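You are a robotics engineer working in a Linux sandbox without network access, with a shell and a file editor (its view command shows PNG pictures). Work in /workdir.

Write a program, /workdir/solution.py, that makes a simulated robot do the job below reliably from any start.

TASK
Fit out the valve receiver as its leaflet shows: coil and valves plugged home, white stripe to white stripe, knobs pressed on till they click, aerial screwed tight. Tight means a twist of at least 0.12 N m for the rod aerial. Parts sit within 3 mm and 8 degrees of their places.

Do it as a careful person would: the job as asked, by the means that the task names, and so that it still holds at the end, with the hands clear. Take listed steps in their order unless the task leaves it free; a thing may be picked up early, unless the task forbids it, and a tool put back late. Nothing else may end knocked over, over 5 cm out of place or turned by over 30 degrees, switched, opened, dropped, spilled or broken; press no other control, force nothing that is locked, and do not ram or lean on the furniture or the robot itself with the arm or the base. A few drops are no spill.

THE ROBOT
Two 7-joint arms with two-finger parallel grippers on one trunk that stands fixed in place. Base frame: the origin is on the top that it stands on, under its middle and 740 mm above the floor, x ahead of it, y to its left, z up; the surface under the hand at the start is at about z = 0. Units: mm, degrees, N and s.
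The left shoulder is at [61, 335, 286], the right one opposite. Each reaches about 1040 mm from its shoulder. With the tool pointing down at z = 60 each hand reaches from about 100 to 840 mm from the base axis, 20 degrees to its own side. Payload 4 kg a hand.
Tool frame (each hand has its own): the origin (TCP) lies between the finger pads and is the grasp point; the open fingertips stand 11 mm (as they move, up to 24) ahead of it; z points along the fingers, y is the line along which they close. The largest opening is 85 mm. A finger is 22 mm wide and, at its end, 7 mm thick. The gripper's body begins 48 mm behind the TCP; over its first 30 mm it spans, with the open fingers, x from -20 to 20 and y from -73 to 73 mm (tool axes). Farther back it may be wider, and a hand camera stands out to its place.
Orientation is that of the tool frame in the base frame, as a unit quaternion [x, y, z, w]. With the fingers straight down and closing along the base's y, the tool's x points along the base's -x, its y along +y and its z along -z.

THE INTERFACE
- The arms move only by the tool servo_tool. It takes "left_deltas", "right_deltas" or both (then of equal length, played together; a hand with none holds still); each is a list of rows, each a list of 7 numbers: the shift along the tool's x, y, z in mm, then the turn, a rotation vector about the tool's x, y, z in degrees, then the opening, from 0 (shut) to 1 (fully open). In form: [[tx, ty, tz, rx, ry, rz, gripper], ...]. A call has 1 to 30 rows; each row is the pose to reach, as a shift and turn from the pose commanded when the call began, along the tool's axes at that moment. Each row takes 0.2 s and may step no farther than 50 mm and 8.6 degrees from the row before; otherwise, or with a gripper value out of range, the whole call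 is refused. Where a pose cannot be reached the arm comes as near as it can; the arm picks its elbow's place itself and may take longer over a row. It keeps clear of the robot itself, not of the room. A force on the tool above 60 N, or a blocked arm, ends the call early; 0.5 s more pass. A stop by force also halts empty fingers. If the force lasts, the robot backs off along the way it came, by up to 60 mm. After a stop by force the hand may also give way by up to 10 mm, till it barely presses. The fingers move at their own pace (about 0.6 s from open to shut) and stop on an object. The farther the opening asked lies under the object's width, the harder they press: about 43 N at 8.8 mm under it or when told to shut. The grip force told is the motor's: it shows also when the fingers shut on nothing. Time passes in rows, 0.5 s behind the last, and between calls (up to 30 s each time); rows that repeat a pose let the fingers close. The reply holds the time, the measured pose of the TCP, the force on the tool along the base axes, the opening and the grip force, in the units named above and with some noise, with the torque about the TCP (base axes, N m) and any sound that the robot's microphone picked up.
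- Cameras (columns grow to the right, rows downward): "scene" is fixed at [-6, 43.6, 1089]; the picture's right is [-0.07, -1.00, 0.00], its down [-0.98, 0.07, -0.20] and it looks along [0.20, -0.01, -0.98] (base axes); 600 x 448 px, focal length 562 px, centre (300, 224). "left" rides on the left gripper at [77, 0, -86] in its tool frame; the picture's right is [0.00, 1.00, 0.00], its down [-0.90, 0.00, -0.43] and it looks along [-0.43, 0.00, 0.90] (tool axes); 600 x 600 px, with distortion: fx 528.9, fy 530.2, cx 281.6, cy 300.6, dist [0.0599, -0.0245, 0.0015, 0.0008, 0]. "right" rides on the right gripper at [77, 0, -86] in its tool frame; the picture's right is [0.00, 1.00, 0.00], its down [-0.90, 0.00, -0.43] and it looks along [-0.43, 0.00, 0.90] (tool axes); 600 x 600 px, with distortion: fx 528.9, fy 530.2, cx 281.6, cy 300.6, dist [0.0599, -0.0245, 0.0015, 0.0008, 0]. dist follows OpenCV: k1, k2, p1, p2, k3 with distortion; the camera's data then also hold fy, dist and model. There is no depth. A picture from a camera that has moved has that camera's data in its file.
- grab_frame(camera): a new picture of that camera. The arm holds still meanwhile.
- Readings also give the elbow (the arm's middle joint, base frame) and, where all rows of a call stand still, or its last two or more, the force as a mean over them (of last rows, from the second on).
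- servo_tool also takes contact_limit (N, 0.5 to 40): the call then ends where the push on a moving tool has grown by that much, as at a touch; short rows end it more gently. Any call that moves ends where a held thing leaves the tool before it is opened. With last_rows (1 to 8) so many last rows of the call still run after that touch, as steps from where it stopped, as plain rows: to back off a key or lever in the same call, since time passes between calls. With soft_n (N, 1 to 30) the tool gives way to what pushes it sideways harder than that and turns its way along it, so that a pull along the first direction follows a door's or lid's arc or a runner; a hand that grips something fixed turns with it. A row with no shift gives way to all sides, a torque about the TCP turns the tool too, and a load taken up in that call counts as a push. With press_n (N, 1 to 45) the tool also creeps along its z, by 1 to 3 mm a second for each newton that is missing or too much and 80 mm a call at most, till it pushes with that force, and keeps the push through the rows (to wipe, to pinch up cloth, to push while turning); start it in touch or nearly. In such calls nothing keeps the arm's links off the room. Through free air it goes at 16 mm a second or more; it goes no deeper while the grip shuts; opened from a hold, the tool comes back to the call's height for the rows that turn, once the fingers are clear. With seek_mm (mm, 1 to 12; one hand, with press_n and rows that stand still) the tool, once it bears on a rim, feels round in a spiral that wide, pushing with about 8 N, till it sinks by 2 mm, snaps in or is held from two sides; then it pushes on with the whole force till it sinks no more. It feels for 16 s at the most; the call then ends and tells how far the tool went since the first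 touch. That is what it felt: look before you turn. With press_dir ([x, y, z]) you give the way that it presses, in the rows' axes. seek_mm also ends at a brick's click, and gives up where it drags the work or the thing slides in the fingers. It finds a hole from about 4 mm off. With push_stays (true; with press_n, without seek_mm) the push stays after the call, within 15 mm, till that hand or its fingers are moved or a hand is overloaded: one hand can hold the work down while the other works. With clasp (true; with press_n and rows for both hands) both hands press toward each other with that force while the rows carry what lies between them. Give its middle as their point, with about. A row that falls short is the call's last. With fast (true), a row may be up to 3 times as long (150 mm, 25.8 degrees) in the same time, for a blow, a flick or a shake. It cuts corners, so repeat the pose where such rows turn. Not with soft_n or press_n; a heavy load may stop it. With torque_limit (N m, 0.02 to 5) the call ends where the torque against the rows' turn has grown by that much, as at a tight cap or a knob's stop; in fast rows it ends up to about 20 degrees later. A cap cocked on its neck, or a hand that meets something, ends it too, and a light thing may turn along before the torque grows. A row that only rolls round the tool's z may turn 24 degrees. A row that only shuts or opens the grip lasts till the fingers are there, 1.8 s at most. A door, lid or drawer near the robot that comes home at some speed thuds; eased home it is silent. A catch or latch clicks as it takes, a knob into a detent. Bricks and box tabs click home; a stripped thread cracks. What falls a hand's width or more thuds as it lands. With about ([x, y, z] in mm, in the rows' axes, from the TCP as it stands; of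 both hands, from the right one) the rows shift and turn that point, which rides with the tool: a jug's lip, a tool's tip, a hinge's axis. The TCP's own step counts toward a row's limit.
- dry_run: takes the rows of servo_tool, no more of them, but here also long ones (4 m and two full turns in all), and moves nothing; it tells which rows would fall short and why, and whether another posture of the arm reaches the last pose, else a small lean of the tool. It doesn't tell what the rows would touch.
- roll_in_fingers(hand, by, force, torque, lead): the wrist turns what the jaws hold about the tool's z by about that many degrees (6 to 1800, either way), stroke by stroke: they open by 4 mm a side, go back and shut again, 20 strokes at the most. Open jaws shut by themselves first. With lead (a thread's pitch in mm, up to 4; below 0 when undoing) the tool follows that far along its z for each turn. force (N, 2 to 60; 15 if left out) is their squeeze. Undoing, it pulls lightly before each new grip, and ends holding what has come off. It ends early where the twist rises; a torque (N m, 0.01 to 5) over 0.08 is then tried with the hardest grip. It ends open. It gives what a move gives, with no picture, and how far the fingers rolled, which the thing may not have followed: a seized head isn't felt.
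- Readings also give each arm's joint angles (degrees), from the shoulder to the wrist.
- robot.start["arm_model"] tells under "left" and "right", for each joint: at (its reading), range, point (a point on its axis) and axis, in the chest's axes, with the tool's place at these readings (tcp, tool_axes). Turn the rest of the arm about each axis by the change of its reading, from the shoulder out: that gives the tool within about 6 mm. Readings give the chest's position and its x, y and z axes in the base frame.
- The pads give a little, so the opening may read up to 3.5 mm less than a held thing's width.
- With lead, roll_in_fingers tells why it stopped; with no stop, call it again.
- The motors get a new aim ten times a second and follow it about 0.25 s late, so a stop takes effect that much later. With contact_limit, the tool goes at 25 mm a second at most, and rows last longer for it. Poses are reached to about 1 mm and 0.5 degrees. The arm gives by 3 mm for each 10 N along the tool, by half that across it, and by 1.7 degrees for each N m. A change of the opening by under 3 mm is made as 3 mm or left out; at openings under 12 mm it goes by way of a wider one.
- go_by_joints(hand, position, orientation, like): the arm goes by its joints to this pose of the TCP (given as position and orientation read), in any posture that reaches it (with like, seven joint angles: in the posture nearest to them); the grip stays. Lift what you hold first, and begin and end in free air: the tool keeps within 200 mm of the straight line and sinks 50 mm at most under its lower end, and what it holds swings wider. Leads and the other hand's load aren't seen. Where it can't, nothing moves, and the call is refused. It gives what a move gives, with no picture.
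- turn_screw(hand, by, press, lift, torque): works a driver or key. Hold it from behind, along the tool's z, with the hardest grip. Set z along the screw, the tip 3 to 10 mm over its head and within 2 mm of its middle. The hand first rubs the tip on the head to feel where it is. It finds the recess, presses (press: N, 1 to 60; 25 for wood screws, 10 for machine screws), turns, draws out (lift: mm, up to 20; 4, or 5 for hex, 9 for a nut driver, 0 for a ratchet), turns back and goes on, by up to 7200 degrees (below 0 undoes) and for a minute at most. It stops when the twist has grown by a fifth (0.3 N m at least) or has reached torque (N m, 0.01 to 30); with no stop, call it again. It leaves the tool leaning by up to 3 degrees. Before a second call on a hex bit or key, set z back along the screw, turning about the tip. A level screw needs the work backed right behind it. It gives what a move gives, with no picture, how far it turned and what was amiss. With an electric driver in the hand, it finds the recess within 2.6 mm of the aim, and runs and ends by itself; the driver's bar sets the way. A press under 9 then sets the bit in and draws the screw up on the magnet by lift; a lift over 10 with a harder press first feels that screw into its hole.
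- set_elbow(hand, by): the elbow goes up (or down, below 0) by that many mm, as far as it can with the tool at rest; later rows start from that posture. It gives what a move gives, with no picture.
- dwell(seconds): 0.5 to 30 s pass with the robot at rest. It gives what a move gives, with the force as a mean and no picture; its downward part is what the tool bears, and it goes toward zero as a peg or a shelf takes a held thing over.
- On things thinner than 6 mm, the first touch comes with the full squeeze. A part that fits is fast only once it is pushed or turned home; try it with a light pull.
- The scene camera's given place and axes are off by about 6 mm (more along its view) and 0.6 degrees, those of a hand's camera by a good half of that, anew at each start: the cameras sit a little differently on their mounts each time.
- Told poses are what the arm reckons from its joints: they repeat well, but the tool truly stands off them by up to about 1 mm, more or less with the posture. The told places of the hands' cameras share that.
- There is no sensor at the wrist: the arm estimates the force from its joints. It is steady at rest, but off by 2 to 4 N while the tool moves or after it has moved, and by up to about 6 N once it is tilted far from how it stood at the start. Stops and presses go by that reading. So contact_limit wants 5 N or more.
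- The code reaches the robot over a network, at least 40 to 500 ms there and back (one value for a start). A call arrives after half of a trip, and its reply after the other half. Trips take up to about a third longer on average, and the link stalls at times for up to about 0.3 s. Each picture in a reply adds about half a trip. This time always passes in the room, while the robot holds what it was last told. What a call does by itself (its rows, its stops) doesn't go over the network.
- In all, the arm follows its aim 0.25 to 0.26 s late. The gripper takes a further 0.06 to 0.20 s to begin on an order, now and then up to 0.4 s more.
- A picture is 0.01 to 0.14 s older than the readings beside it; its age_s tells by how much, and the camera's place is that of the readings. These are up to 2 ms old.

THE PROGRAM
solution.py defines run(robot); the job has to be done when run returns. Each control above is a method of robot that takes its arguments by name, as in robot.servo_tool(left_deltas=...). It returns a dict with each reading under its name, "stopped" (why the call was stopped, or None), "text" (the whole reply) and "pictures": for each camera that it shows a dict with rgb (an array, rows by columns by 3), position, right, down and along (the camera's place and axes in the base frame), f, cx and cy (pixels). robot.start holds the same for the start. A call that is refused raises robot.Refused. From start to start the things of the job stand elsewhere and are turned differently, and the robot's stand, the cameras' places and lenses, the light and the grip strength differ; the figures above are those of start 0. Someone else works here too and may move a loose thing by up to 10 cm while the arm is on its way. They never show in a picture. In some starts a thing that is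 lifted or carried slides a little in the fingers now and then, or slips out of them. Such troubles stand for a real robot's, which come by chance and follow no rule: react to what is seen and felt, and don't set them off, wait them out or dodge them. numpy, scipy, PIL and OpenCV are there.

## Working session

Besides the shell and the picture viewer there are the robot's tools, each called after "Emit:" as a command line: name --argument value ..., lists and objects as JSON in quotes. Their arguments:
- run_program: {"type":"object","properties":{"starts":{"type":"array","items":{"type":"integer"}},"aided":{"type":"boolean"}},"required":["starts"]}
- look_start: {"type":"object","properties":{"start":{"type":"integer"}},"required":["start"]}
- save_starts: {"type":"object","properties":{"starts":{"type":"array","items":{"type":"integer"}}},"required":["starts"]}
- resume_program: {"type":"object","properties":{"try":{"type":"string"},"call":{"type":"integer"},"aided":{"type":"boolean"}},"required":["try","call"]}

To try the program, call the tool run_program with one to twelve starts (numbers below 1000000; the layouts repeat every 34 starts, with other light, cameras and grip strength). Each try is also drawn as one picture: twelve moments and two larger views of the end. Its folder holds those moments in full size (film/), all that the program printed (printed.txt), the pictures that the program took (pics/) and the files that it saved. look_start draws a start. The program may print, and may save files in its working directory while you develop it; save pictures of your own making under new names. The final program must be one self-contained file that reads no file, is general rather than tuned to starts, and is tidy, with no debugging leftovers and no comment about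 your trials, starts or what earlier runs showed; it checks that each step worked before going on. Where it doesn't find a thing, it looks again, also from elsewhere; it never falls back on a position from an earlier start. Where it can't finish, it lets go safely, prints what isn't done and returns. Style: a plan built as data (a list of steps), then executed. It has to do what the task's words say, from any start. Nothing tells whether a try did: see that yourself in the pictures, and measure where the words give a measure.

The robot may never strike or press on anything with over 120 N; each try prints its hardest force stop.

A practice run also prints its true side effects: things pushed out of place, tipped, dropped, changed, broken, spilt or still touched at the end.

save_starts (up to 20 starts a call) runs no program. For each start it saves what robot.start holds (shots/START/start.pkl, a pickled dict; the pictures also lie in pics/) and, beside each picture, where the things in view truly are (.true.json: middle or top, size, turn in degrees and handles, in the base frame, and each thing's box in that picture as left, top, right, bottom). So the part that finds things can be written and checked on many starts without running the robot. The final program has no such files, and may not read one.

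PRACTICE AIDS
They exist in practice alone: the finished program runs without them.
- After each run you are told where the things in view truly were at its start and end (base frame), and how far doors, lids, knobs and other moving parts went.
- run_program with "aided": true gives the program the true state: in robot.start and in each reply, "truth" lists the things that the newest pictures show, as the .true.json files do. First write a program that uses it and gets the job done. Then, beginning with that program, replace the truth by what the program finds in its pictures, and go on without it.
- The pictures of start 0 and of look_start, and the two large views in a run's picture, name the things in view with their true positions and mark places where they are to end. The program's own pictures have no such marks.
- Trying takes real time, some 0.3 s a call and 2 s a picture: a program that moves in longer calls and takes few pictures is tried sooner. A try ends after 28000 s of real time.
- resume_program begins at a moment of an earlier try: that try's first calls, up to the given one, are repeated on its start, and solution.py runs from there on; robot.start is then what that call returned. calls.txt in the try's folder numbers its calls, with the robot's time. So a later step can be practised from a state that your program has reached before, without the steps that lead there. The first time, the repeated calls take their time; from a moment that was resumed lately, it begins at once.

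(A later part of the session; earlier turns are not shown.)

View /workdir/runs/019_start2/film.png

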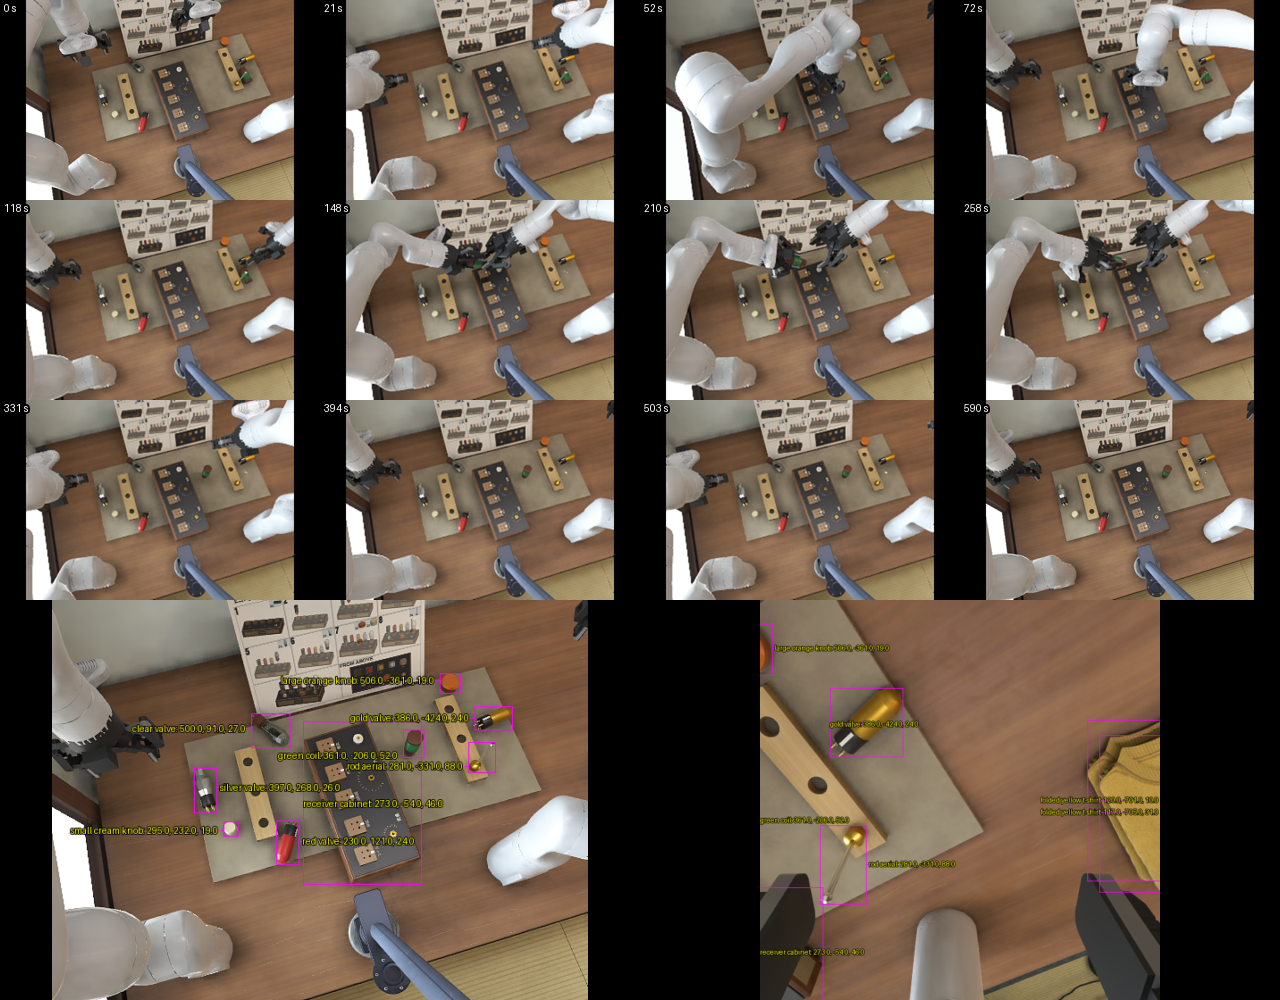

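```bash
cd /workdir && wc -l dev/s*.py dev/wrap.py && cat dev/s1_core.py dev/s2_shapes.py dev/s3_things.py
```

```text
    89 dev/s1_core.py
   171 dev/s2_shapes.py
   213 dev/s3_things.py
   224 dev/s4_vision.py
   141 dev/s5_scene.py
   240 dev/s6_hand.py
   171 dev/s7_grasp.py
   481 dev/s8_job.py
    13 dev/show.py
  1730 dev/sol.py
  1809 dev/soldev.py
    79 dev/wrap.py
  5361 total
import collections
import contextlib
import copy
import dataclasses
import functools
import itertools
import math
from dataclasses import dataclass

import cv2
import numpy as np
from scipy.spatial.transform import Rotation


# ---------------------------------------------------------------------------------------------
# Poses (4 x 4 matrices, mm and degrees)
# ---------------------------------------------------------------------------------------------

UP = np.array([0.0, 0.0, 1.0])


def unit(v):
    v = np.asarray(v, float)
    return v / np.maximum(np.linalg.norm(v, axis=-1, keepdims=True), 1e-9)


def pose(place=(0, 0, 0), rotation=np.eye(3)):
    result = np.eye(4)
    result[:3, :3], result[:3, 3] = rotation, place
    return result


def frame(place, z, x):
    """The pose at a place with the given z axis, its x axis as near to x as can be."""
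    z = unit(z)
    x = unit(np.asarray(x, float) - z * np.dot(x, z))
    return pose(place, np.column_stack([x, np.cross(z, x), z]))


def shift(x=0.0, y=0.0, z=0.0):
    return pose((x, y, z))


def turn(x=0.0, y=0.0, z=0.0):
    return pose(rotation=cv2.Rodrigues(np.radians([float(x), float(y), float(z)]))[0])


def nudge(six):
    return shift(*six[:3]) @ turn(*six[3:6])


def inverse(t):
    return pose(-t[:3, :3].T @ t[:3, 3], t[:3, :3].T)


def apply(t, points):
    return np.asarray(points, float) @ t[:3, :3].T + t[:3, 3]


def rotation_vector(t):
    return np.degrees(cv2.Rodrigues(np.ascontiguousarray(t[:3, :3]))[0].ravel())


def apart(a, b):
    """Distance and angle between two poses."""
    step = inverse(a) @ b
    return np.linalg.norm(step[:3, 3]), np.linalg.norm(rotation_vector(step))


def angle_between(a, b):
    return math.degrees(math.acos(np.clip(np.dot(unit(a), unit(b)), -1, 1)))


def heading(degrees):
    return np.array([math.cos(math.radians(degrees)), math.sin(math.radians(degrees)), 0.0])


def wrap(degrees):
    return (degrees + 180.0) % 360.0 - 180.0


def pointing_down(place, yaw=0.0):
    return frame(place, -UP, heading(yaw))


def between(a, b, share):
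    """The pose at a share of the straight way from a to b."""
    step = inverse(a) @ b
    return a @ nudge(share * np.r_[step[:3, 3], rotation_vector(step)])


# ---------------------------------------------------------------------------------------------
# Solids: what may be touched, and what hides other things from a camera
# ---------------------------------------------------------------------------------------------

SIGNS = np.array(list(itertools.product((-1.0, 1.0), repeat=3)))


class Solid:
    """A box with rounded edges; a rod is such a box with no thickness of its own."""

    def __init__(self, place, half, radius=0.0):
        self.pose, self.half, self.radius = place, np.asarray(half, float), radius

    def moved(self, t):
        return Solid(t @ self.pose, self.half, self.radius)

    def distance(self, points):
        beyond = np.abs((points - self.pose[:3, 3]) @ self.pose[:3, :3]) - self.half
        return np.linalg.norm(np.maximum(beyond, 0), axis=-1) + np.minimum(beyond.max(-1), 0) - self.radius

    def grid(self, gap):
        """Points on the faces of the box, before its edges are rounded."""
        steps = [np.linspace(-h, h, math.ceil(2 * h / gap) + 1) for h in self.half]
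        points = np.array(list(itertools.product(*steps)))
        return apply(self.pose, points[(np.abs(points) >= self.half - 1e-6).any(1)])


def box(low, high, radius=0.0):
    low, high = np.asarray(low, float), np.asarray(high, float)
    return Solid(pose((low + high) / 2), np.maximum(np.abs(high - low) / 2 - radius, 0), radius)


def rod(a, b, radius, wide=0.0):
    """A rod from a to b; with wide, a slab that reaches so much farther along x."""
    a, b = np.asarray(a, float), np.asarray(b, float)
    across = (1, 0, 0) if abs(unit(b - a)[0]) < 0.9 else (0, 1, 0)
    return Solid(frame((a + b) / 2, b - a, across), (wide, 0, np.linalg.norm(b - a) / 2), radius)


def moved(solids, t):
    return [solid.moved(t) for solid in solids]


def balls(solids):
    """Rows of x, y, z and radius that stand in for the solids when these move."""
    grids = [solid.grid(max(solid.radius, 7.0)) for solid in solids]
    return np.vstack([np.c_[grid, np.full(len(grid), solid.radius)] for grid, solid in zip(grids, solids)])


def placed(rows, poses):
    """The balls at one pose, or at each of a stack of poses."""
    poses = np.asarray(poses)
    points = rows[:, :3] @ np.swapaxes(poses[..., :3, :3], -1, -2) + poses[..., None, :3, 3]
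    return np.concatenate([points, np.broadcast_to(rows[:, 3:], (*points.shape[:-1], 1))], -1)


def clearance(rows, solids, enough=60.0):
    """The least gap between a set of balls (or each of a stack of sets) and the solids."""
    points = rows[..., :3].reshape(-1, 3)
    low, high = points.min(0), points.max(0)
    reach = np.linalg.norm(high - low) / 2 + rows[..., 3].max() + enough
    gap = np.full(rows.shape[:-2], enough)
    for solid in solids:
        if solid.distance((low + high) / 2) < reach:
            gap = np.minimum(gap, (solid.distance(rows[..., :3]) - rows[..., 3]).min(-1))
    return gap


# ---------------------------------------------------------------------------------------------
# The robot's shape and kinematics
# ---------------------------------------------------------------------------------------------

FULL_OPENING = 85.0
WRIST = 310.0
CAMERA = frame((77, 0, -86), (-0.43, 0, 0.903), (0, 1, 0))
MAST = [rod((0, 0, 0), (0, 0, 30), 50), box((-115, -28, 78), (75, 28, 104), 4), rod((0, 0, 100), (-260, 0, 1000), 17)]


def fingertip(opening):
    """How far the fingertips stand ahead of the TCP."""
    return math.sqrt(57.0 ** 2 - (opening / 2 - 6.3) ** 2) - 33.0


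def finger_solids(opening):
    tip, gap, solids = fingertip(opening), opening / 2, []
    for side in (-1, 1):
        knee = (0, side * (gap + 25), tip - 53)
        solids += [box((-11, side * gap, tip - 38), (11, side * (gap + 7.5), tip), 1),
                   box((-8, side * (gap + 7), tip - 38), (8, side * (gap + 13), tip - 7), 3),
                   rod((0, side * (gap + 7), tip - 38), knee, 7, wide=6),
                   rod(knee, (0, side * (56 + gap / 5), -77), 8, wide=6)]
    return solids


PALM = [box((-20, -42, -90), (20, 42, -48), 16), rod((0, 0, -122), (0, 0, -150), 41),
        box((-21, -21, -26), (21, 21, 2), 12).moved(CAMERA), box((-55, -25, -124), (-20, 25, -84), 14),
        box((30, -48, -172), (82, 48, -136), 16)]


@functools.lru_cache(maxsize=None)
def hand_balls(opening):
    return balls(finger_solids(opening) + PALM)


class Arm:
    """Forward and inverse kinematics of one arm, from the model that the robot tells."""

    def __init__(self, model, chest):
        self.at, self.limits = np.array(model["at"]), np.array(model["range"])
        self.points, self.axes = np.array(model["point"]) + chest, unit(model["axis"])
        self.tool = frame(np.array(model["tcp"]) + chest, model["tool_axes"][2], model["tool_axes"][0])
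        self.shoulder = np.r_[self.points[0, :2], self.points[1, 2]]

    def forward(self, joints):
        """The tool's pose, and a point on each joint's axis with that axis."""
        rotation, offset, points, axes = np.eye(3), np.zeros(3), [], []
        for point, axis, angle in zip(self.points, self.axes, np.radians(joints - self.at)):
            points.append(rotation @ point + offset)
            axes.append(rotation @ axis)
            rotation = rotation @ cv2.Rodrigues(axis * angle)[0]
            offset = points[-1] - rotation @ point
        return pose(offset, rotation) @ self.tool, np.array(points), np.array(axes)

    def follow(self, goal, joints):
        """The joint angles for the goal that lie next to the given ones, the elbow's swivel kept."""
        joints, free = np.array(joints, float), [0, 1, 3, 4, 5, 6]
        for _ in range(30):
            tool, points, axes = self.forward(joints)
            error = np.r_[(goal - tool)[:3, 3] / 300, np.radians(rotation_vector(goal @ inverse(tool)))]
            if np.abs(error).max() < 2e-4:
                return joints
            jacobian = np.hstack([np.cross(axes, tool[:3, 3] - points) / 300, axes]).T[:, free]
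            step = jacobian.T @ np.linalg.solve(jacobian @ jacobian.T + 1e-4 * np.eye(6), error)
            joints[free] += np.degrees(step * min(1.0, 0.5 / np.abs(step).max()))
        return None

    def allows(self, joints, spare=2.0):
        return joints is not None and bool(((joints > self.limits[:, 0] + spare)
                                            & (joints < self.limits[:, 1] - spare)).all())

    def outward(self, place):
        """The heading from the shoulder to a place."""
        return math.degrees(math.atan2(place[1] - self.shoulder[1], place[0] - self.shoulder[0]))

    def reaches(self, goals):
        """Whether the wrist would be neither too near to the shoulder nor too far from it."""
        span = np.linalg.norm(goals[..., :3, 3] - WRIST * goals[..., :3, 2] - self.shoulder, axis=-1)
        return (span > 255) & (span < 710)

    def posture(self, goal, swivel=0.0):
        """Joint angles for the goal with the elbow up, or None."""
        if not self.reaches(goal):
            return None
        joints = np.array([self.outward(apply(goal, (0, 0, -WRIST))) * self.axes[0, 2], 15, swivel, 105, 0, 55, 0])
        joints[6] = rotation_vector(inverse(self.forward(joints)[0]) @ goal)[2] * np.sign(self.axes[6] @ self.tool[:3, 2])
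        joints = self.follow(goal, joints)
        if joints is None:
            return None
        if abs(wrap(joints[4])) > 110:
            joints[4:] = joints[4] + 180, -joints[5], joints[6] + 180
        return wrap(joints) if self.allows(wrap(joints)) else None

    def base(self):
        return [rod(self.shoulder * (1, 1, 0), self.shoulder, 50)]

    def links(self, joints):
        tool, points, _ = self.forward(joints)
        return [rod(self.shoulder, points[3], 50), rod(points[3], points[5], 46),
                rod(points[5], apply(tool, (0, 0, -150)), 40)]


# ---------------------------------------------------------------------------------------------
# The things of the job
# ---------------------------------------------------------------------------------------------

# Middle and spread of log(red / green), log(green / blue) and log(brightness / surroundings).
COLOURS = {
    "green": ((-0.62, 0.38, -0.4), (0.28, 0.28, 0.8)),
    "red": ((0.90, 0.10, 0.0), (0.30, 0.18, 0.9)),
    "gold": ((0.28, 1.05, -0.1), (0.14, 0.33, 0.9)),
    "orange": ((0.60, 0.66, 0.0), (0.17, 0.27, 0.7)),
    "cream": ((0.07, 0.19, 0.6), (0.09, 0.11, 0.30)),
    "silver": ((0.03, 0.07, 0.3), (0.10, 0.11, 0.50)),
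    "glass": ((0.01, 0.11, -0.4), (0.11, 0.14, 0.45)),
    "black": ((0.03, 0.03, -0.9), (0.13, 0.15, 0.45)),
    "brown": ((0.42, 0.16, -0.55), (0.17, 0.13, 0.45)),
    "panel": ((0.04, 0.00, -0.3), (0.11, 0.11, 0.45)),
    "tan": ((0.30, 0.33, 0.6), (0.11, 0.14, 0.50)),
    "wood": ((0.17, 0.35, 0.4), (0.09, 0.11, 0.35)),
    "beige": ((0.09, 0.18, 0.0), (0.09, 0.12, 0.50)),
    "paper": ((0.03, 0.04, 0.5), (0.09, 0.10, 0.45)),
}


def rectangle(x, y, half_x, half_y):
    return np.array([x, y]) + np.array([(-1, -1), (1, -1), (1, 1), (-1, 1)]) * (half_x, half_y)


def circle(x, y, radius, corners=24):
    return np.array([x, y]) + radius * np.array([heading(360 * k / corners)[:2] for k in range(corners)])


def dotted(a, b, gap):
    """Points along a straight edge, and the edge's direction at each."""
    a, b = np.asarray(a, float), np.asarray(b, float)
    count = max(1, round(np.linalg.norm(b - a) / gap))
    return a + (np.arange(count)[:, None] + 0.5) / count * (b - a), np.tile(unit(b - a), (count, 1))


def joined(pieces):
    return tuple(np.vstack(column) for column in zip(*pieces))


class Drawing:
    """A thing known by level outlines (corners, height, gap between samples) and by its colours from above."""

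    middle, bands = 0.0, ()

    def __init__(self, outlines, patches):
        self.patches = patches
        self.lines = joined(dotted((*a, z), (*b, z), gap) for corners, z, gap in outlines
                            for a, b in zip(corners, np.roll(corners, -1, 0)))

    def edges(self, eye):
        return self.lines


# The board's frame lies on the table under its middle, x away from the robot.
BOARD_TOP, RACK_TOP = 9.0, 25.0
RACKS = [rectangle(0, y, 110, 24) for y in (-245, 245)]
RACK_HOLES = [(75, 245), (0, 245), (-75, 245), (75, -245), (-5, -245)]
AERIAL_PEG = (-80, -245)
BOARD = Drawing(
    [(rectangle(0, 0, 170, 380), BOARD_TOP, 6)] + [(rack, RACK_TOP, 3) for rack in RACKS]
    + [(circle(*hole, 11, 16), RACK_TOP, 3) for hole in RACK_HOLES],
    [("wood", 1.0, RACKS, []),
     ("beige", 1.0, [rectangle(0, 0, 170, 380)], [rectangle(0, 0, 140, 350)]),
     ("beige", -1.0, [rectangle(0, 0, 200, 410)], [rectangle(0, 0, 170, 380)])])
TABLE = [box((-300, -1500, -100), (1200, 1500, 0))]
BOARD_SOLIDS = [box((-170, -380, 0), (170, 380, BOARD_TOP))] + [
    box((*rack[0], 0), (*rack[2], RACK_TOP)) for rack in RACKS]
WALLS = [box((-900, 580, -100), (900, 900, 1500)), box((385, -1500, -100), (700, 900, 1500))]

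# The leaflet's frame lies on the table in the middle of its lower edge; it leans back along x.
LEAFLET_PATCHES = [("paper", 1.0, [rectangle(5, 0, 5, 210)], []),
                   ("paper", -1.0, [rectangle(-8, 0, 5, 210)], []),
                   ("paper", -0.5, [rectangle(5, side * 232, 5, 16) for side in (-1, 1)], [])]
LEAFLET_SOLIDS = [box((0, -214, 0), (8, 214, 335)).moved(shift(-2) @ turn(y=35))]

# The cabinet's frame lies level with the tops of the sockets, x along their row and y to the back.
CABINET_TOP, PANEL = 88.0, -14.5
SOCKETS = [(x, 33.0) for x in (-124.0, -62.0, 0.0, 62.0, 124.0)]
PINS = [(-6, -6, 2.0), (6, -6, 2.0), (-6, 6, 1.55), (6, 6, 1.55)]
SHAFTS, STUD = [(-100.0, -37.0), (30.0, -37.0)], (124.0, -41.0)
CABINET = Drawing(
    [(rectangle(*socket, 18, 18), 0, 2) for socket in SOCKETS]
    + [(rectangle(x, y - 14, 2, 4), 0, 1) for x, y in SOCKETS]
    + [(circle(x + dx, y + dy, r + 0.2, 12), 0, 1) for x, y in SOCKETS for dx, dy, r in PINS]
    + [(rectangle(radius, 0, 2, 0.5) @ turn(z=angle)[:2, :2].T + shaft, PANEL, 3)
       for shaft, radius in zip(SHAFTS, (18.5, 27.5)) for angle in range(-45, 226, 15)]
    + [(circle(*STUD, 11), -9, 1.5), (rectangle(0, -1, 158.6, 69), -16, 4)],
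    [("panel", 1.0, [rectangle(0, 0, 156, 66)], [rectangle(*socket, 22, 22) for socket in SOCKETS]),
     ("panel", -1.0, [rectangle(0, 0, 190, 100)], [rectangle(0, 0, 164, 74)]),
     ("panel", -0.5, [rectangle(*socket, 16, 16) for socket in SOCKETS] + [circle(*STUD, 10)], []),
     ("tan", 0.5, [rectangle(*socket, 16, 16) for socket in SOCKETS], [])])
CABINET_SOLIDS = ([box((-166, -77, -90), (166, 76, PANEL), 1)]
                  + [box((x - 18, y - 18, PANEL), (x + 18, y + 18, 0)) for x, y in SOCKETS]
                  + [rod((*post, PANEL), (*post, -3), 4) for post in SHAFTS + [STUD]])


@dataclass(frozen=True, eq=False)
class Part:
    """A part to be fitted: a solid of revolution about z, its foot at 0 and its white stripe towards -y."""

    name: str
    kind: str
    profile: tuple  # height, radius and whether the corner there shows as a line
    bands: tuple  # from, to and colour
    seat: tuple  # where its foot ends up, in the cabinet's frame
    crown: float  # how far down the fingertips reach when it is held from above
    waist: float  # the height at which it is held from the side and leaves its crown free
    keyed: bool = False

    @property
    def length(self):
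        return self.profile[-1][0]

    @property
    def middle(self):
        return self.length / 2

    def radius(self, heights):
        heights_known, radii, _ = np.array(self.profile, float).T
        return np.interp(heights, heights_known + 1e-6 * np.arange(len(radii)), radii, left=0, right=0)

    def width(self, low, high):
        return 2 * self.radius(np.linspace(low, high, 40)).max()

    def solids(self):
        cuts = np.linspace(0, self.length, math.ceil(self.length / 26) + 1)
        solids = [box((-9, -9, -12), (9, 9, 4), 4)] if self.kind == "valve" else []
        for low, high in zip(cuts, cuts[1:]):
            radius = self.width(low + 0.1, high - 0.1) / 2
            solids.append(box((-radius, -radius, low - 2 * (low > 0)), (radius, radius, high), min(radius, 10)))
        return solids

    def balls(self):
        """Points on the part's surface."""
        heights = np.linspace(0.01, self.length - 0.01, 12)
        rings = [np.c_[circle(0, 0, self.radius(z), 12), np.full(12, z), np.zeros(12)] for z in heights]
        return np.vstack(rings + ([[(x, y, -10, r) for x, y, r in PINS]] if self.kind == "valve" else []))

    def patches(self, upright):
        """Its colours from above, as it stands on its foot or lies along x."""
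        def shape(low, high, grown):
            if upright:
                return circle(0, 0, self.width(low, high) / 2 + grown)
            heights = np.linspace(low + 0.1, high - 0.1, 16)
            side = np.c_[np.linspace(low - grown, high + grown, 16) - self.middle, self.radius(heights) + grown]
            return np.vstack([side, side[::-1] * (1, -1)])

        bands = self.bands[-1:] if upright else self.bands
        return ([(colour, 1 / len(bands), [shape(low, high, -2)], []) for low, high, colour in bands]
                + [(bands[0][2], -0.5, [shape(*bands[0][:2], 12)], [shape(*bands[0][:2], 4)]),
                   ("edge", 1.0, [shape(0, self.length, 0)], [])])

    def edges(self, eye):
        """Points and directions of the outline and the creases that show from the eye."""
        heights, radii, creased = np.array(self.profile, float).T
        far, towards = math.hypot(*eye[:2]), math.degrees(math.atan2(eye[1], eye[0]))
        outwards, upwards = (unit(np.c_[np.diff(heights), np.diff(radii)]) * (1, -1)).T
        pieces = []
        for k, (z, r) in enumerate(zip(heights[:-1], radii[:-1])):
            grazing = (r - upwards[k] * (eye[2] - z) / outwards[k]) / far if outwards[k] > 0.2 else 2
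            if abs(grazing) < 1:
                for side in (-1, 1):
                    out = heading(towards + side * math.degrees(math.acos(grazing)))
                    pieces.append(dotted(r * out + z * UP, radii[k + 1] * out + heights[k + 1] * UP, 2))
            if k and r > 0:
                out = np.c_[circle(0, 0, 1, round(3 * r)), np.zeros(round(3 * r))]
                below, above = (outwards[j] * (out @ eye - r) + upwards[j] * (eye[2] - z) > 0 for j in (k - 1, k))
                out = out[below | above if creased[k] else below != above]
                pieces.append((r * out + z * UP, np.cross(UP, out)))
        if self.keyed:
            for (x, y, r), side in itertools.product(PINS, (-1, 1)):
                at = (x, y, 0) + side * r * unit(np.cross(UP, eye - (x, y, 0)))
                pieces.append(dotted(at - 8 * UP, at - UP, 1.5))
            if -eye[1] > 0.45 * far + 15:
                pieces += [dotted((x, -15, 4), (x, -15, 21), 1) for x in (-2, 2)]
        points, directions = joined(pieces)
        rays = points[:, None] + unit(eye - points)[:, None] * np.geomspace(1.5, 70, 12)[:, None]
        free = (np.hypot(rays[..., 0], rays[..., 1]) >= self.radius(rays[..., 2]) - 0.25).all(1)
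        return points[free], directions[free]


def valve(name, socket, body, bands, crown):
    foot = ((0, 0, 0), (0, 13.8, 1), (0.8, 14.5, 0), (23.5, 14.5, 1))
    return Part(name, "valve", foot + body, bands, (*SOCKETS[socket], 0), crown, 11)


def knob(name, shaft, radius, top, colour):
    profile = ((0, 0, 0), (0, radius, 0), (16, radius, 1), (20, top, 1), (20, 0, 0))
    return Part(name, "knob", profile, ((0, 20, colour),), (*SHAFTS[shaft], -12), 6, 10)


TUBE = ((27, 15, 0), (70, 15, 0), (80, 10, 0), (84, 0, 0))
COIL = valve("green coil", 0, ((23.5, 15.2, 0), (28, 15.2, 1), (28.1, 16, 0), (61.4, 16, 0), (61.5, 15.2, 1),
                               (69, 15.2, 0), (69, 18, 1), (73, 18, 1), (73, 0, 0)),
             ((0, 28, "brown"), (28, 61.5, "green")), 27)
RED = valve("red valve", 1, TUBE, ((0, 24, "black"), (24, 80, "red")), 36)
GOLD = valve("gold valve", 2, TUBE, ((0, 24, "black"), (24, 80, "gold")), 36)
SILVER = valve("silver valve", 3, ((38, 17.5, 0), (54, 18, 0), (64, 15.5, 0), (74, 11, 0), (88, 11, 0), (92, 8, 0),
                                   (94, 0, 0)), ((0, 24, "black"), (24, 90, "silver")), 33)
CLEAR = valve("clear valve", 4, ((72, 21, 0), (94, 15, 0), (102, 0, 0)), ((0, 24, "brown"), (24, 96, "glass")), 54)
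CREAM_KNOB = knob("cream knob", 0, 14, 12, "cream")
ORANGE_KNOB = knob("orange knob", 1, 23, 19, "orange")
AERIAL = Part("rod aerial", "aerial",
              ((0, 0, 0), (0, 11.7, 0), (16, 11.7, 1), (22, 2.7, 1), (116, 2.7, 0), (119, 4.9, 0), (122, 4.9, 0),
               (125, 1.5, 0), (125, 0, 0)), ((0, 21, "gold"),), (*STUD, -9), 76, 45)
PARTS = [COIL, RED, GOLD, SILVER, CLEAR, CREAM_KNOB, ORANGE_KNOB, AERIAL]
```

```bash
cd /workdir && cat dev/s4_vision.py
```

```text
# ---------------------------------------------------------------------------------------------
# Vision
# ---------------------------------------------------------------------------------------------

ALL_ROUND = unit([way for way in itertools.product((-1, 0, 1), repeat=3) if any(way)])


class View:
    """A picture with its camera's pose, and with the depth of whatever is known to block the sight."""

    def __init__(self, camera, picture, mount):
        self.camera, self.rgb = camera, picture["rgb"].astype(np.float32)
        self.pose = frame(picture["position"], picture["along"], picture["right"]) @ mount
        self.focal = np.array([picture["f"], picture.get("fy", picture["f"])])
        self.centre = np.array([picture["cx"], picture["cy"]])
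        self.distortion = picture.get("dist", np.zeros(5))
        self.blocked = np.full(self.rgb.shape[:2], np.inf, np.float32)
        self.tones = self.tones_of(self.rgb)

    @staticmethod
    def tones_of(rgb):
        red, green, blue = np.log(cv2.GaussianBlur(rgb, (0, 0), 0.8) + 8).transpose(2, 0, 1)
        light = (red + green + blue) / 3
        small = cv2.resize(light, None, fx=0.125, fy=0.125, interpolation=cv2.INTER_AREA)
        around = cv2.medianBlur((small * 45).astype(np.uint8), 23).astype(np.float32) / 45
        return np.dstack([red - green, green - blue, light - cv2.resize(around, light.shape[::-1])])

    def at(self, place):
        view = copy.copy(self)
        view.pose = place
        return view

    def behind(self, solids):
        """The same view, with the solids hiding what lies behind them."""
        view = copy.copy(self)
        view.blocked = self.blocked.copy()
        for solid in moved(solids, inverse(self.pose)):
            points = (solid.grid(80.0)[:, None] + (solid.radius + 1) * ALL_ROUND).reshape(-1, 3)
            points = points[points[:, 2] > 15]
            if len(points) > 2:
                hull = cv2.convexHull(self.pixels(points).astype(np.int32))
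                covered = cv2.fillConvexPoly(np.zeros(view.blocked.shape, np.uint8), hull, 1) > 0
                view.blocked[covered] = np.minimum(view.blocked[covered], points[:, 2].min())
        return view

    def pixels(self, local):
        k1, k2, p1, p2, k3 = self.distortion
        flat = local[..., :2] / np.maximum(local[..., 2:], 1.0)
        x, y = np.clip(flat[..., 0], -1, 1), np.clip(flat[..., 1], -1, 1)
        r2 = x * x + y * y
        bend = np.stack([2 * p1 * x * y + p2 * (r2 + 2 * x * x), 2 * p2 * x * y + p1 * (r2 + 2 * y * y)], -1)
        return (flat * (1 + r2 * (k1 + r2 * (k2 + r2 * k3)))[..., None] + bend) * self.focal + self.centre

    def sees(self, points):
        """The pixels of the points, and which of them are in sight."""
        local = apply(inverse(self.pose), points)
        pixels = self.pixels(local)
        inner = np.clip(pixels, 3, np.array(self.rgb.shape[1::-1]) - 4)
        column, row = np.moveaxis(inner.astype(int), -1, 0)
        return pixels, (inner == pixels).all(-1) & (local[..., 2] > 15) & (local[..., 2] < self.blocked[row, column])


def sample(image, pixels):
    grid = pixels.reshape(len(pixels), -1, 2).astype(np.float32)
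    values = cv2.remap(image, grid, None, cv2.INTER_LINEAR, borderMode=cv2.BORDER_REPLICATE)
    return values.reshape(*pixels.shape[:-1], 3)


def resemblance(tones, colour):
    middle, spread = np.array(COLOURS[colour], np.float32)
    return np.exp(-0.5 * (((tones - middle) / spread) ** 2).sum(-1))


def edge_field(layers):
    """The squared slope of a picture as complex numbers, which tell an edge's direction but not its sense."""
    down, right = np.gradient(np.atleast_3d(layers), axis=(0, 1))
    return ((down + 1j * right) ** 2).sum(-1)


def search(patches, views, height, yaws, cell, count):
    """The level poses at which a pattern of patches best matches the views, laid flat at a height."""
    y, x = np.meshgrid(np.arange(-760, 680, cell), np.arange(-40, 700, cell))
    maps, looks = dict.fromkeys((colour for colour, *_ in patches), 0), 0
    for view in views:
        pixels, seen = view.sees(np.dstack([x, y, np.full(x.shape, height)]))
        tones, looks = sample(view.tones, pixels), looks + seen
        for colour in maps:
            if colour == "edge":
                edges = edge_field(tones)
                maps[colour] = maps[colour] + seen * edges / (np.abs(edges) + 0.004)
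            else:
                maps[colour] = maps[colour] + seen * resemblance(tones, colour)
    maps = {colour: (values / np.maximum(looks, 1)).astype(np.complex64) for colour, values in maps.items()}
    half = math.ceil(max(np.linalg.norm(np.vstack(inner), axis=1).max() for _, _, inner, _ in patches) / cell) + 2
    best, best_yaw = np.full(x.shape, -9, np.float32), np.zeros(x.shape)
    for yaw in yaws:
        kernels = dict.fromkeys(maps, 0)
        for colour, weight, inner, without in patches:
            mask = np.zeros((2 * half + 1,) * 2, np.uint8)
            for corners, value in [(corners, 255) for corners in inner] + [(corners, 0) for corners in without]:
                cells = (corners @ turn(z=yaw)[:2, :2].T / cell + half)[:, ::-1]
                cv2.fillPoly(mask, [np.round(cells * 16).astype(np.int32)], value, cv2.LINE_AA, 4)
            kernel = edge_field(cv2.GaussianBlur(mask / 255, (0, 0), 0.7)) if colour == "edge" else mask / 255
            kernels[colour] = kernels[colour] + weight * kernel / np.abs(kernel).sum()
        score = sum(cv2.filter2D(side(maps[colour]), -1, side(kernel), borderType=cv2.BORDER_CONSTANT)
                    for colour, kernel in kernels.items() for side in (np.real, np.imag) if side(kernel).any())
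        best_yaw[score > best], best = yaw, np.maximum(score, best)
    found = []
    while len(found) < count and best.max() > 0.15:
        peak = np.unravel_index(best.argmax(), best.shape)
        found.append(shift(x[peak], y[peak], height) @ turn(z=best_yaw[peak]))
        best[np.hypot(x - x[peak], y - y[peak]) < 16] = -9
    return found


def edges_near(view, pixels, normals, reach):
    """Along each normal: where the picture has edges, and how clear they are."""
    steps = np.arange(-reach - 2.0, reach + 3)
    beside = np.array([-1.5, 0, 1.5])[:, None] * (normals[:, ::-1] * (1, -1))[:, None, None]
    line = sample(view.rgb, pixels[:, None, None] + steps[:, None, None] * normals[:, None, None] + beside).mean(2)
    slope = np.linalg.norm(line[:, 2:] - line[:, :-2], axis=2)
    before, here, after = slope[:, :-2], slope[:, 1:-1], slope[:, 2:]
    peak = (here >= before) & (here > after)
    places = steps[2:-2] + peak * 0.5 * (before - after) / np.minimum(before - 2 * here + after, -1e-6)
    contrast = (here / (line[:, 2:-2].mean(2) + 40)) ** 2
    return places, peak * contrast / (contrast + 0.12 ** 2)


@dataclass
class Fit:
    pose: np.ndarray
    support: float  # the share of the outline in sight that lies on edges of the pictures
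    views: list  # the views, their cameras corrected
    mounts: dict  # the correction of each camera


def fit(shape, start, views, slack, loose=(0.0, 0.0), blurs=(3.0, 1.5, 0.7, 0.35)):
    """Move a shape till its outline lies on the edges in the views.

    slack tells how far it may shift and turn about its own axes, loose how far the cameras may.
    """
    cameras = sorted({view.camera for view in views}) if loose[0] else []
    spread = np.r_[slack, np.tile(np.repeat(loose, 3), len(cameras))] + 1e-4
    change, hits = np.zeros(len(spread)), np.zeros(1)

    def shape_pose(x):
        return start @ shift(z=shape.middle) @ nudge(x) @ shift(z=-shape.middle)

    def mount(camera, x):
        return nudge(x[6 + 6 * cameras.index(camera):]) if cameras else np.eye(4)

    def pixels_of(view, points, x):
        return view.pixels(apply(inverse(view.pose @ mount(view.camera, x)) @ shape_pose(x), points))

    for blur in blurs:
        groups = []
        for view in views:
            local = view.at(inverse(shape_pose(change)) @ view.pose @ mount(view.camera, change))
            points, directions = shape.edges(local.pose[:3, 3])
            pixels, seen = local.sees(points)
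            if seen.sum() < 12:
                continue
            points, pixels = points[seen], pixels[seen]
            normals = unit(pixels_of(view, points + 0.2 * directions[seen], change) - pixels)[:, ::-1] * (1, -1)
            width = max(0.9, blur * view.focal[0] / np.median(np.linalg.norm(points - local.pose[:3, 3], axis=1)))
            slopes = np.column_stack([((pixels_of(view, points, change + 0.05 * step) - pixels) * normals).sum(1)
                                      for step in np.eye(len(change))]) / 0.05
            groups.append((slopes, width, *edges_near(view, pixels, normals, int(2.5 * width) + 1)))
        if not groups:
            return Fit(start, 0.0, views, {})
        origin = change.copy()
        for _ in range(15):
            matrix, pull, hits = np.diag(spread ** -2), -change / spread ** 2, []
            for slopes, width, places, clarity in groups:
                offsets = places - (slopes @ (change - origin))[:, None]
                weights = clarity * np.exp(-0.5 * (offsets / width) ** 2)
                trust = 1 / (weights.sum(1) + 0.3) / (2 * width) ** 2
                matrix += slopes.T @ (slopes * (trust * weights.sum(1))[:, None])
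                pull += slopes.T @ (trust * (weights * offsets).sum(1))
                hits.append(weights.max(1))
            change = change + np.linalg.solve(matrix, pull)
        hits = np.concatenate(hits)
    return Fit(shape_pose(change), hits.sum() / (len(hits) + 15),
               [view.at(view.pose @ mount(view.camera, change)) for view in views],
               {camera: mount(camera, change) for camera in cameras})


def colour_match(part, place, views):
    """How well a part at this pose shows its colours, from 0 to 1."""
    scores = []
    for low, high, colour in part.bands:
        rings = [np.c_[circle(0, 0, 0.6 * part.radius(z)), np.full(24, z)] for z in np.linspace(low + 3, high - 3, 8)]
        points, values = np.vstack(rings), []
        for view in views:
            local = view.at(inverse(place) @ view.pose)
            pixels, seen = local.sees(points)
            if colour == part.bands[-1][2] or abs(unit(local.pose[:3, 3])[2]) < 0.7:
                values += list(resemblance(sample(view.tones, pixels), colour)[seen])
        if len(values) > 40:
            scores.append(np.mean(values))
    return float(np.prod(scores) ** (1 / len(scores))) if scores else 0.0


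def stripe_azimuth(place, views):
    """Where the white stripe stands on a valve's foot, in degrees about its axis, or None."""
    ring = circle(0, 0, 14.9, 360)
    points = np.dstack([np.tile(ring[:, None], (1, 8, 1)), np.tile(np.linspace(5, 19, 8), (360, 1))])
    total, weights = np.zeros(360), np.full(360, 0.05)
    for view in views:
        local = view.at(inverse(place) @ view.pose)
        pixels, seen = local.sees(points)
        light = np.log(np.median(sample(view.rgb, pixels).min(2), 1) + 15)
        stands_out = np.minimum(np.roll(light, 4), np.roll(light, -4)) - np.maximum(np.roll(light, 13),
                                                                                    np.roll(light, -13))
        facing = np.clip((unit(local.pose[:2, 3] - ring) * unit(ring)).sum(1) - 0.35, 0, None) * seen.mean(1)
        total, weights = total + facing * stands_out, weights + facing
    score = total / weights
    best = int(score.argmax())
    off = wrap(np.arange(360) - best)
    if score[best] < max(0.25, 1.5 * score[np.abs(off) > 20].max()):
        return None
    return best + off[(np.abs(off) < 8) & (score > score[best] / 2)].mean()
```

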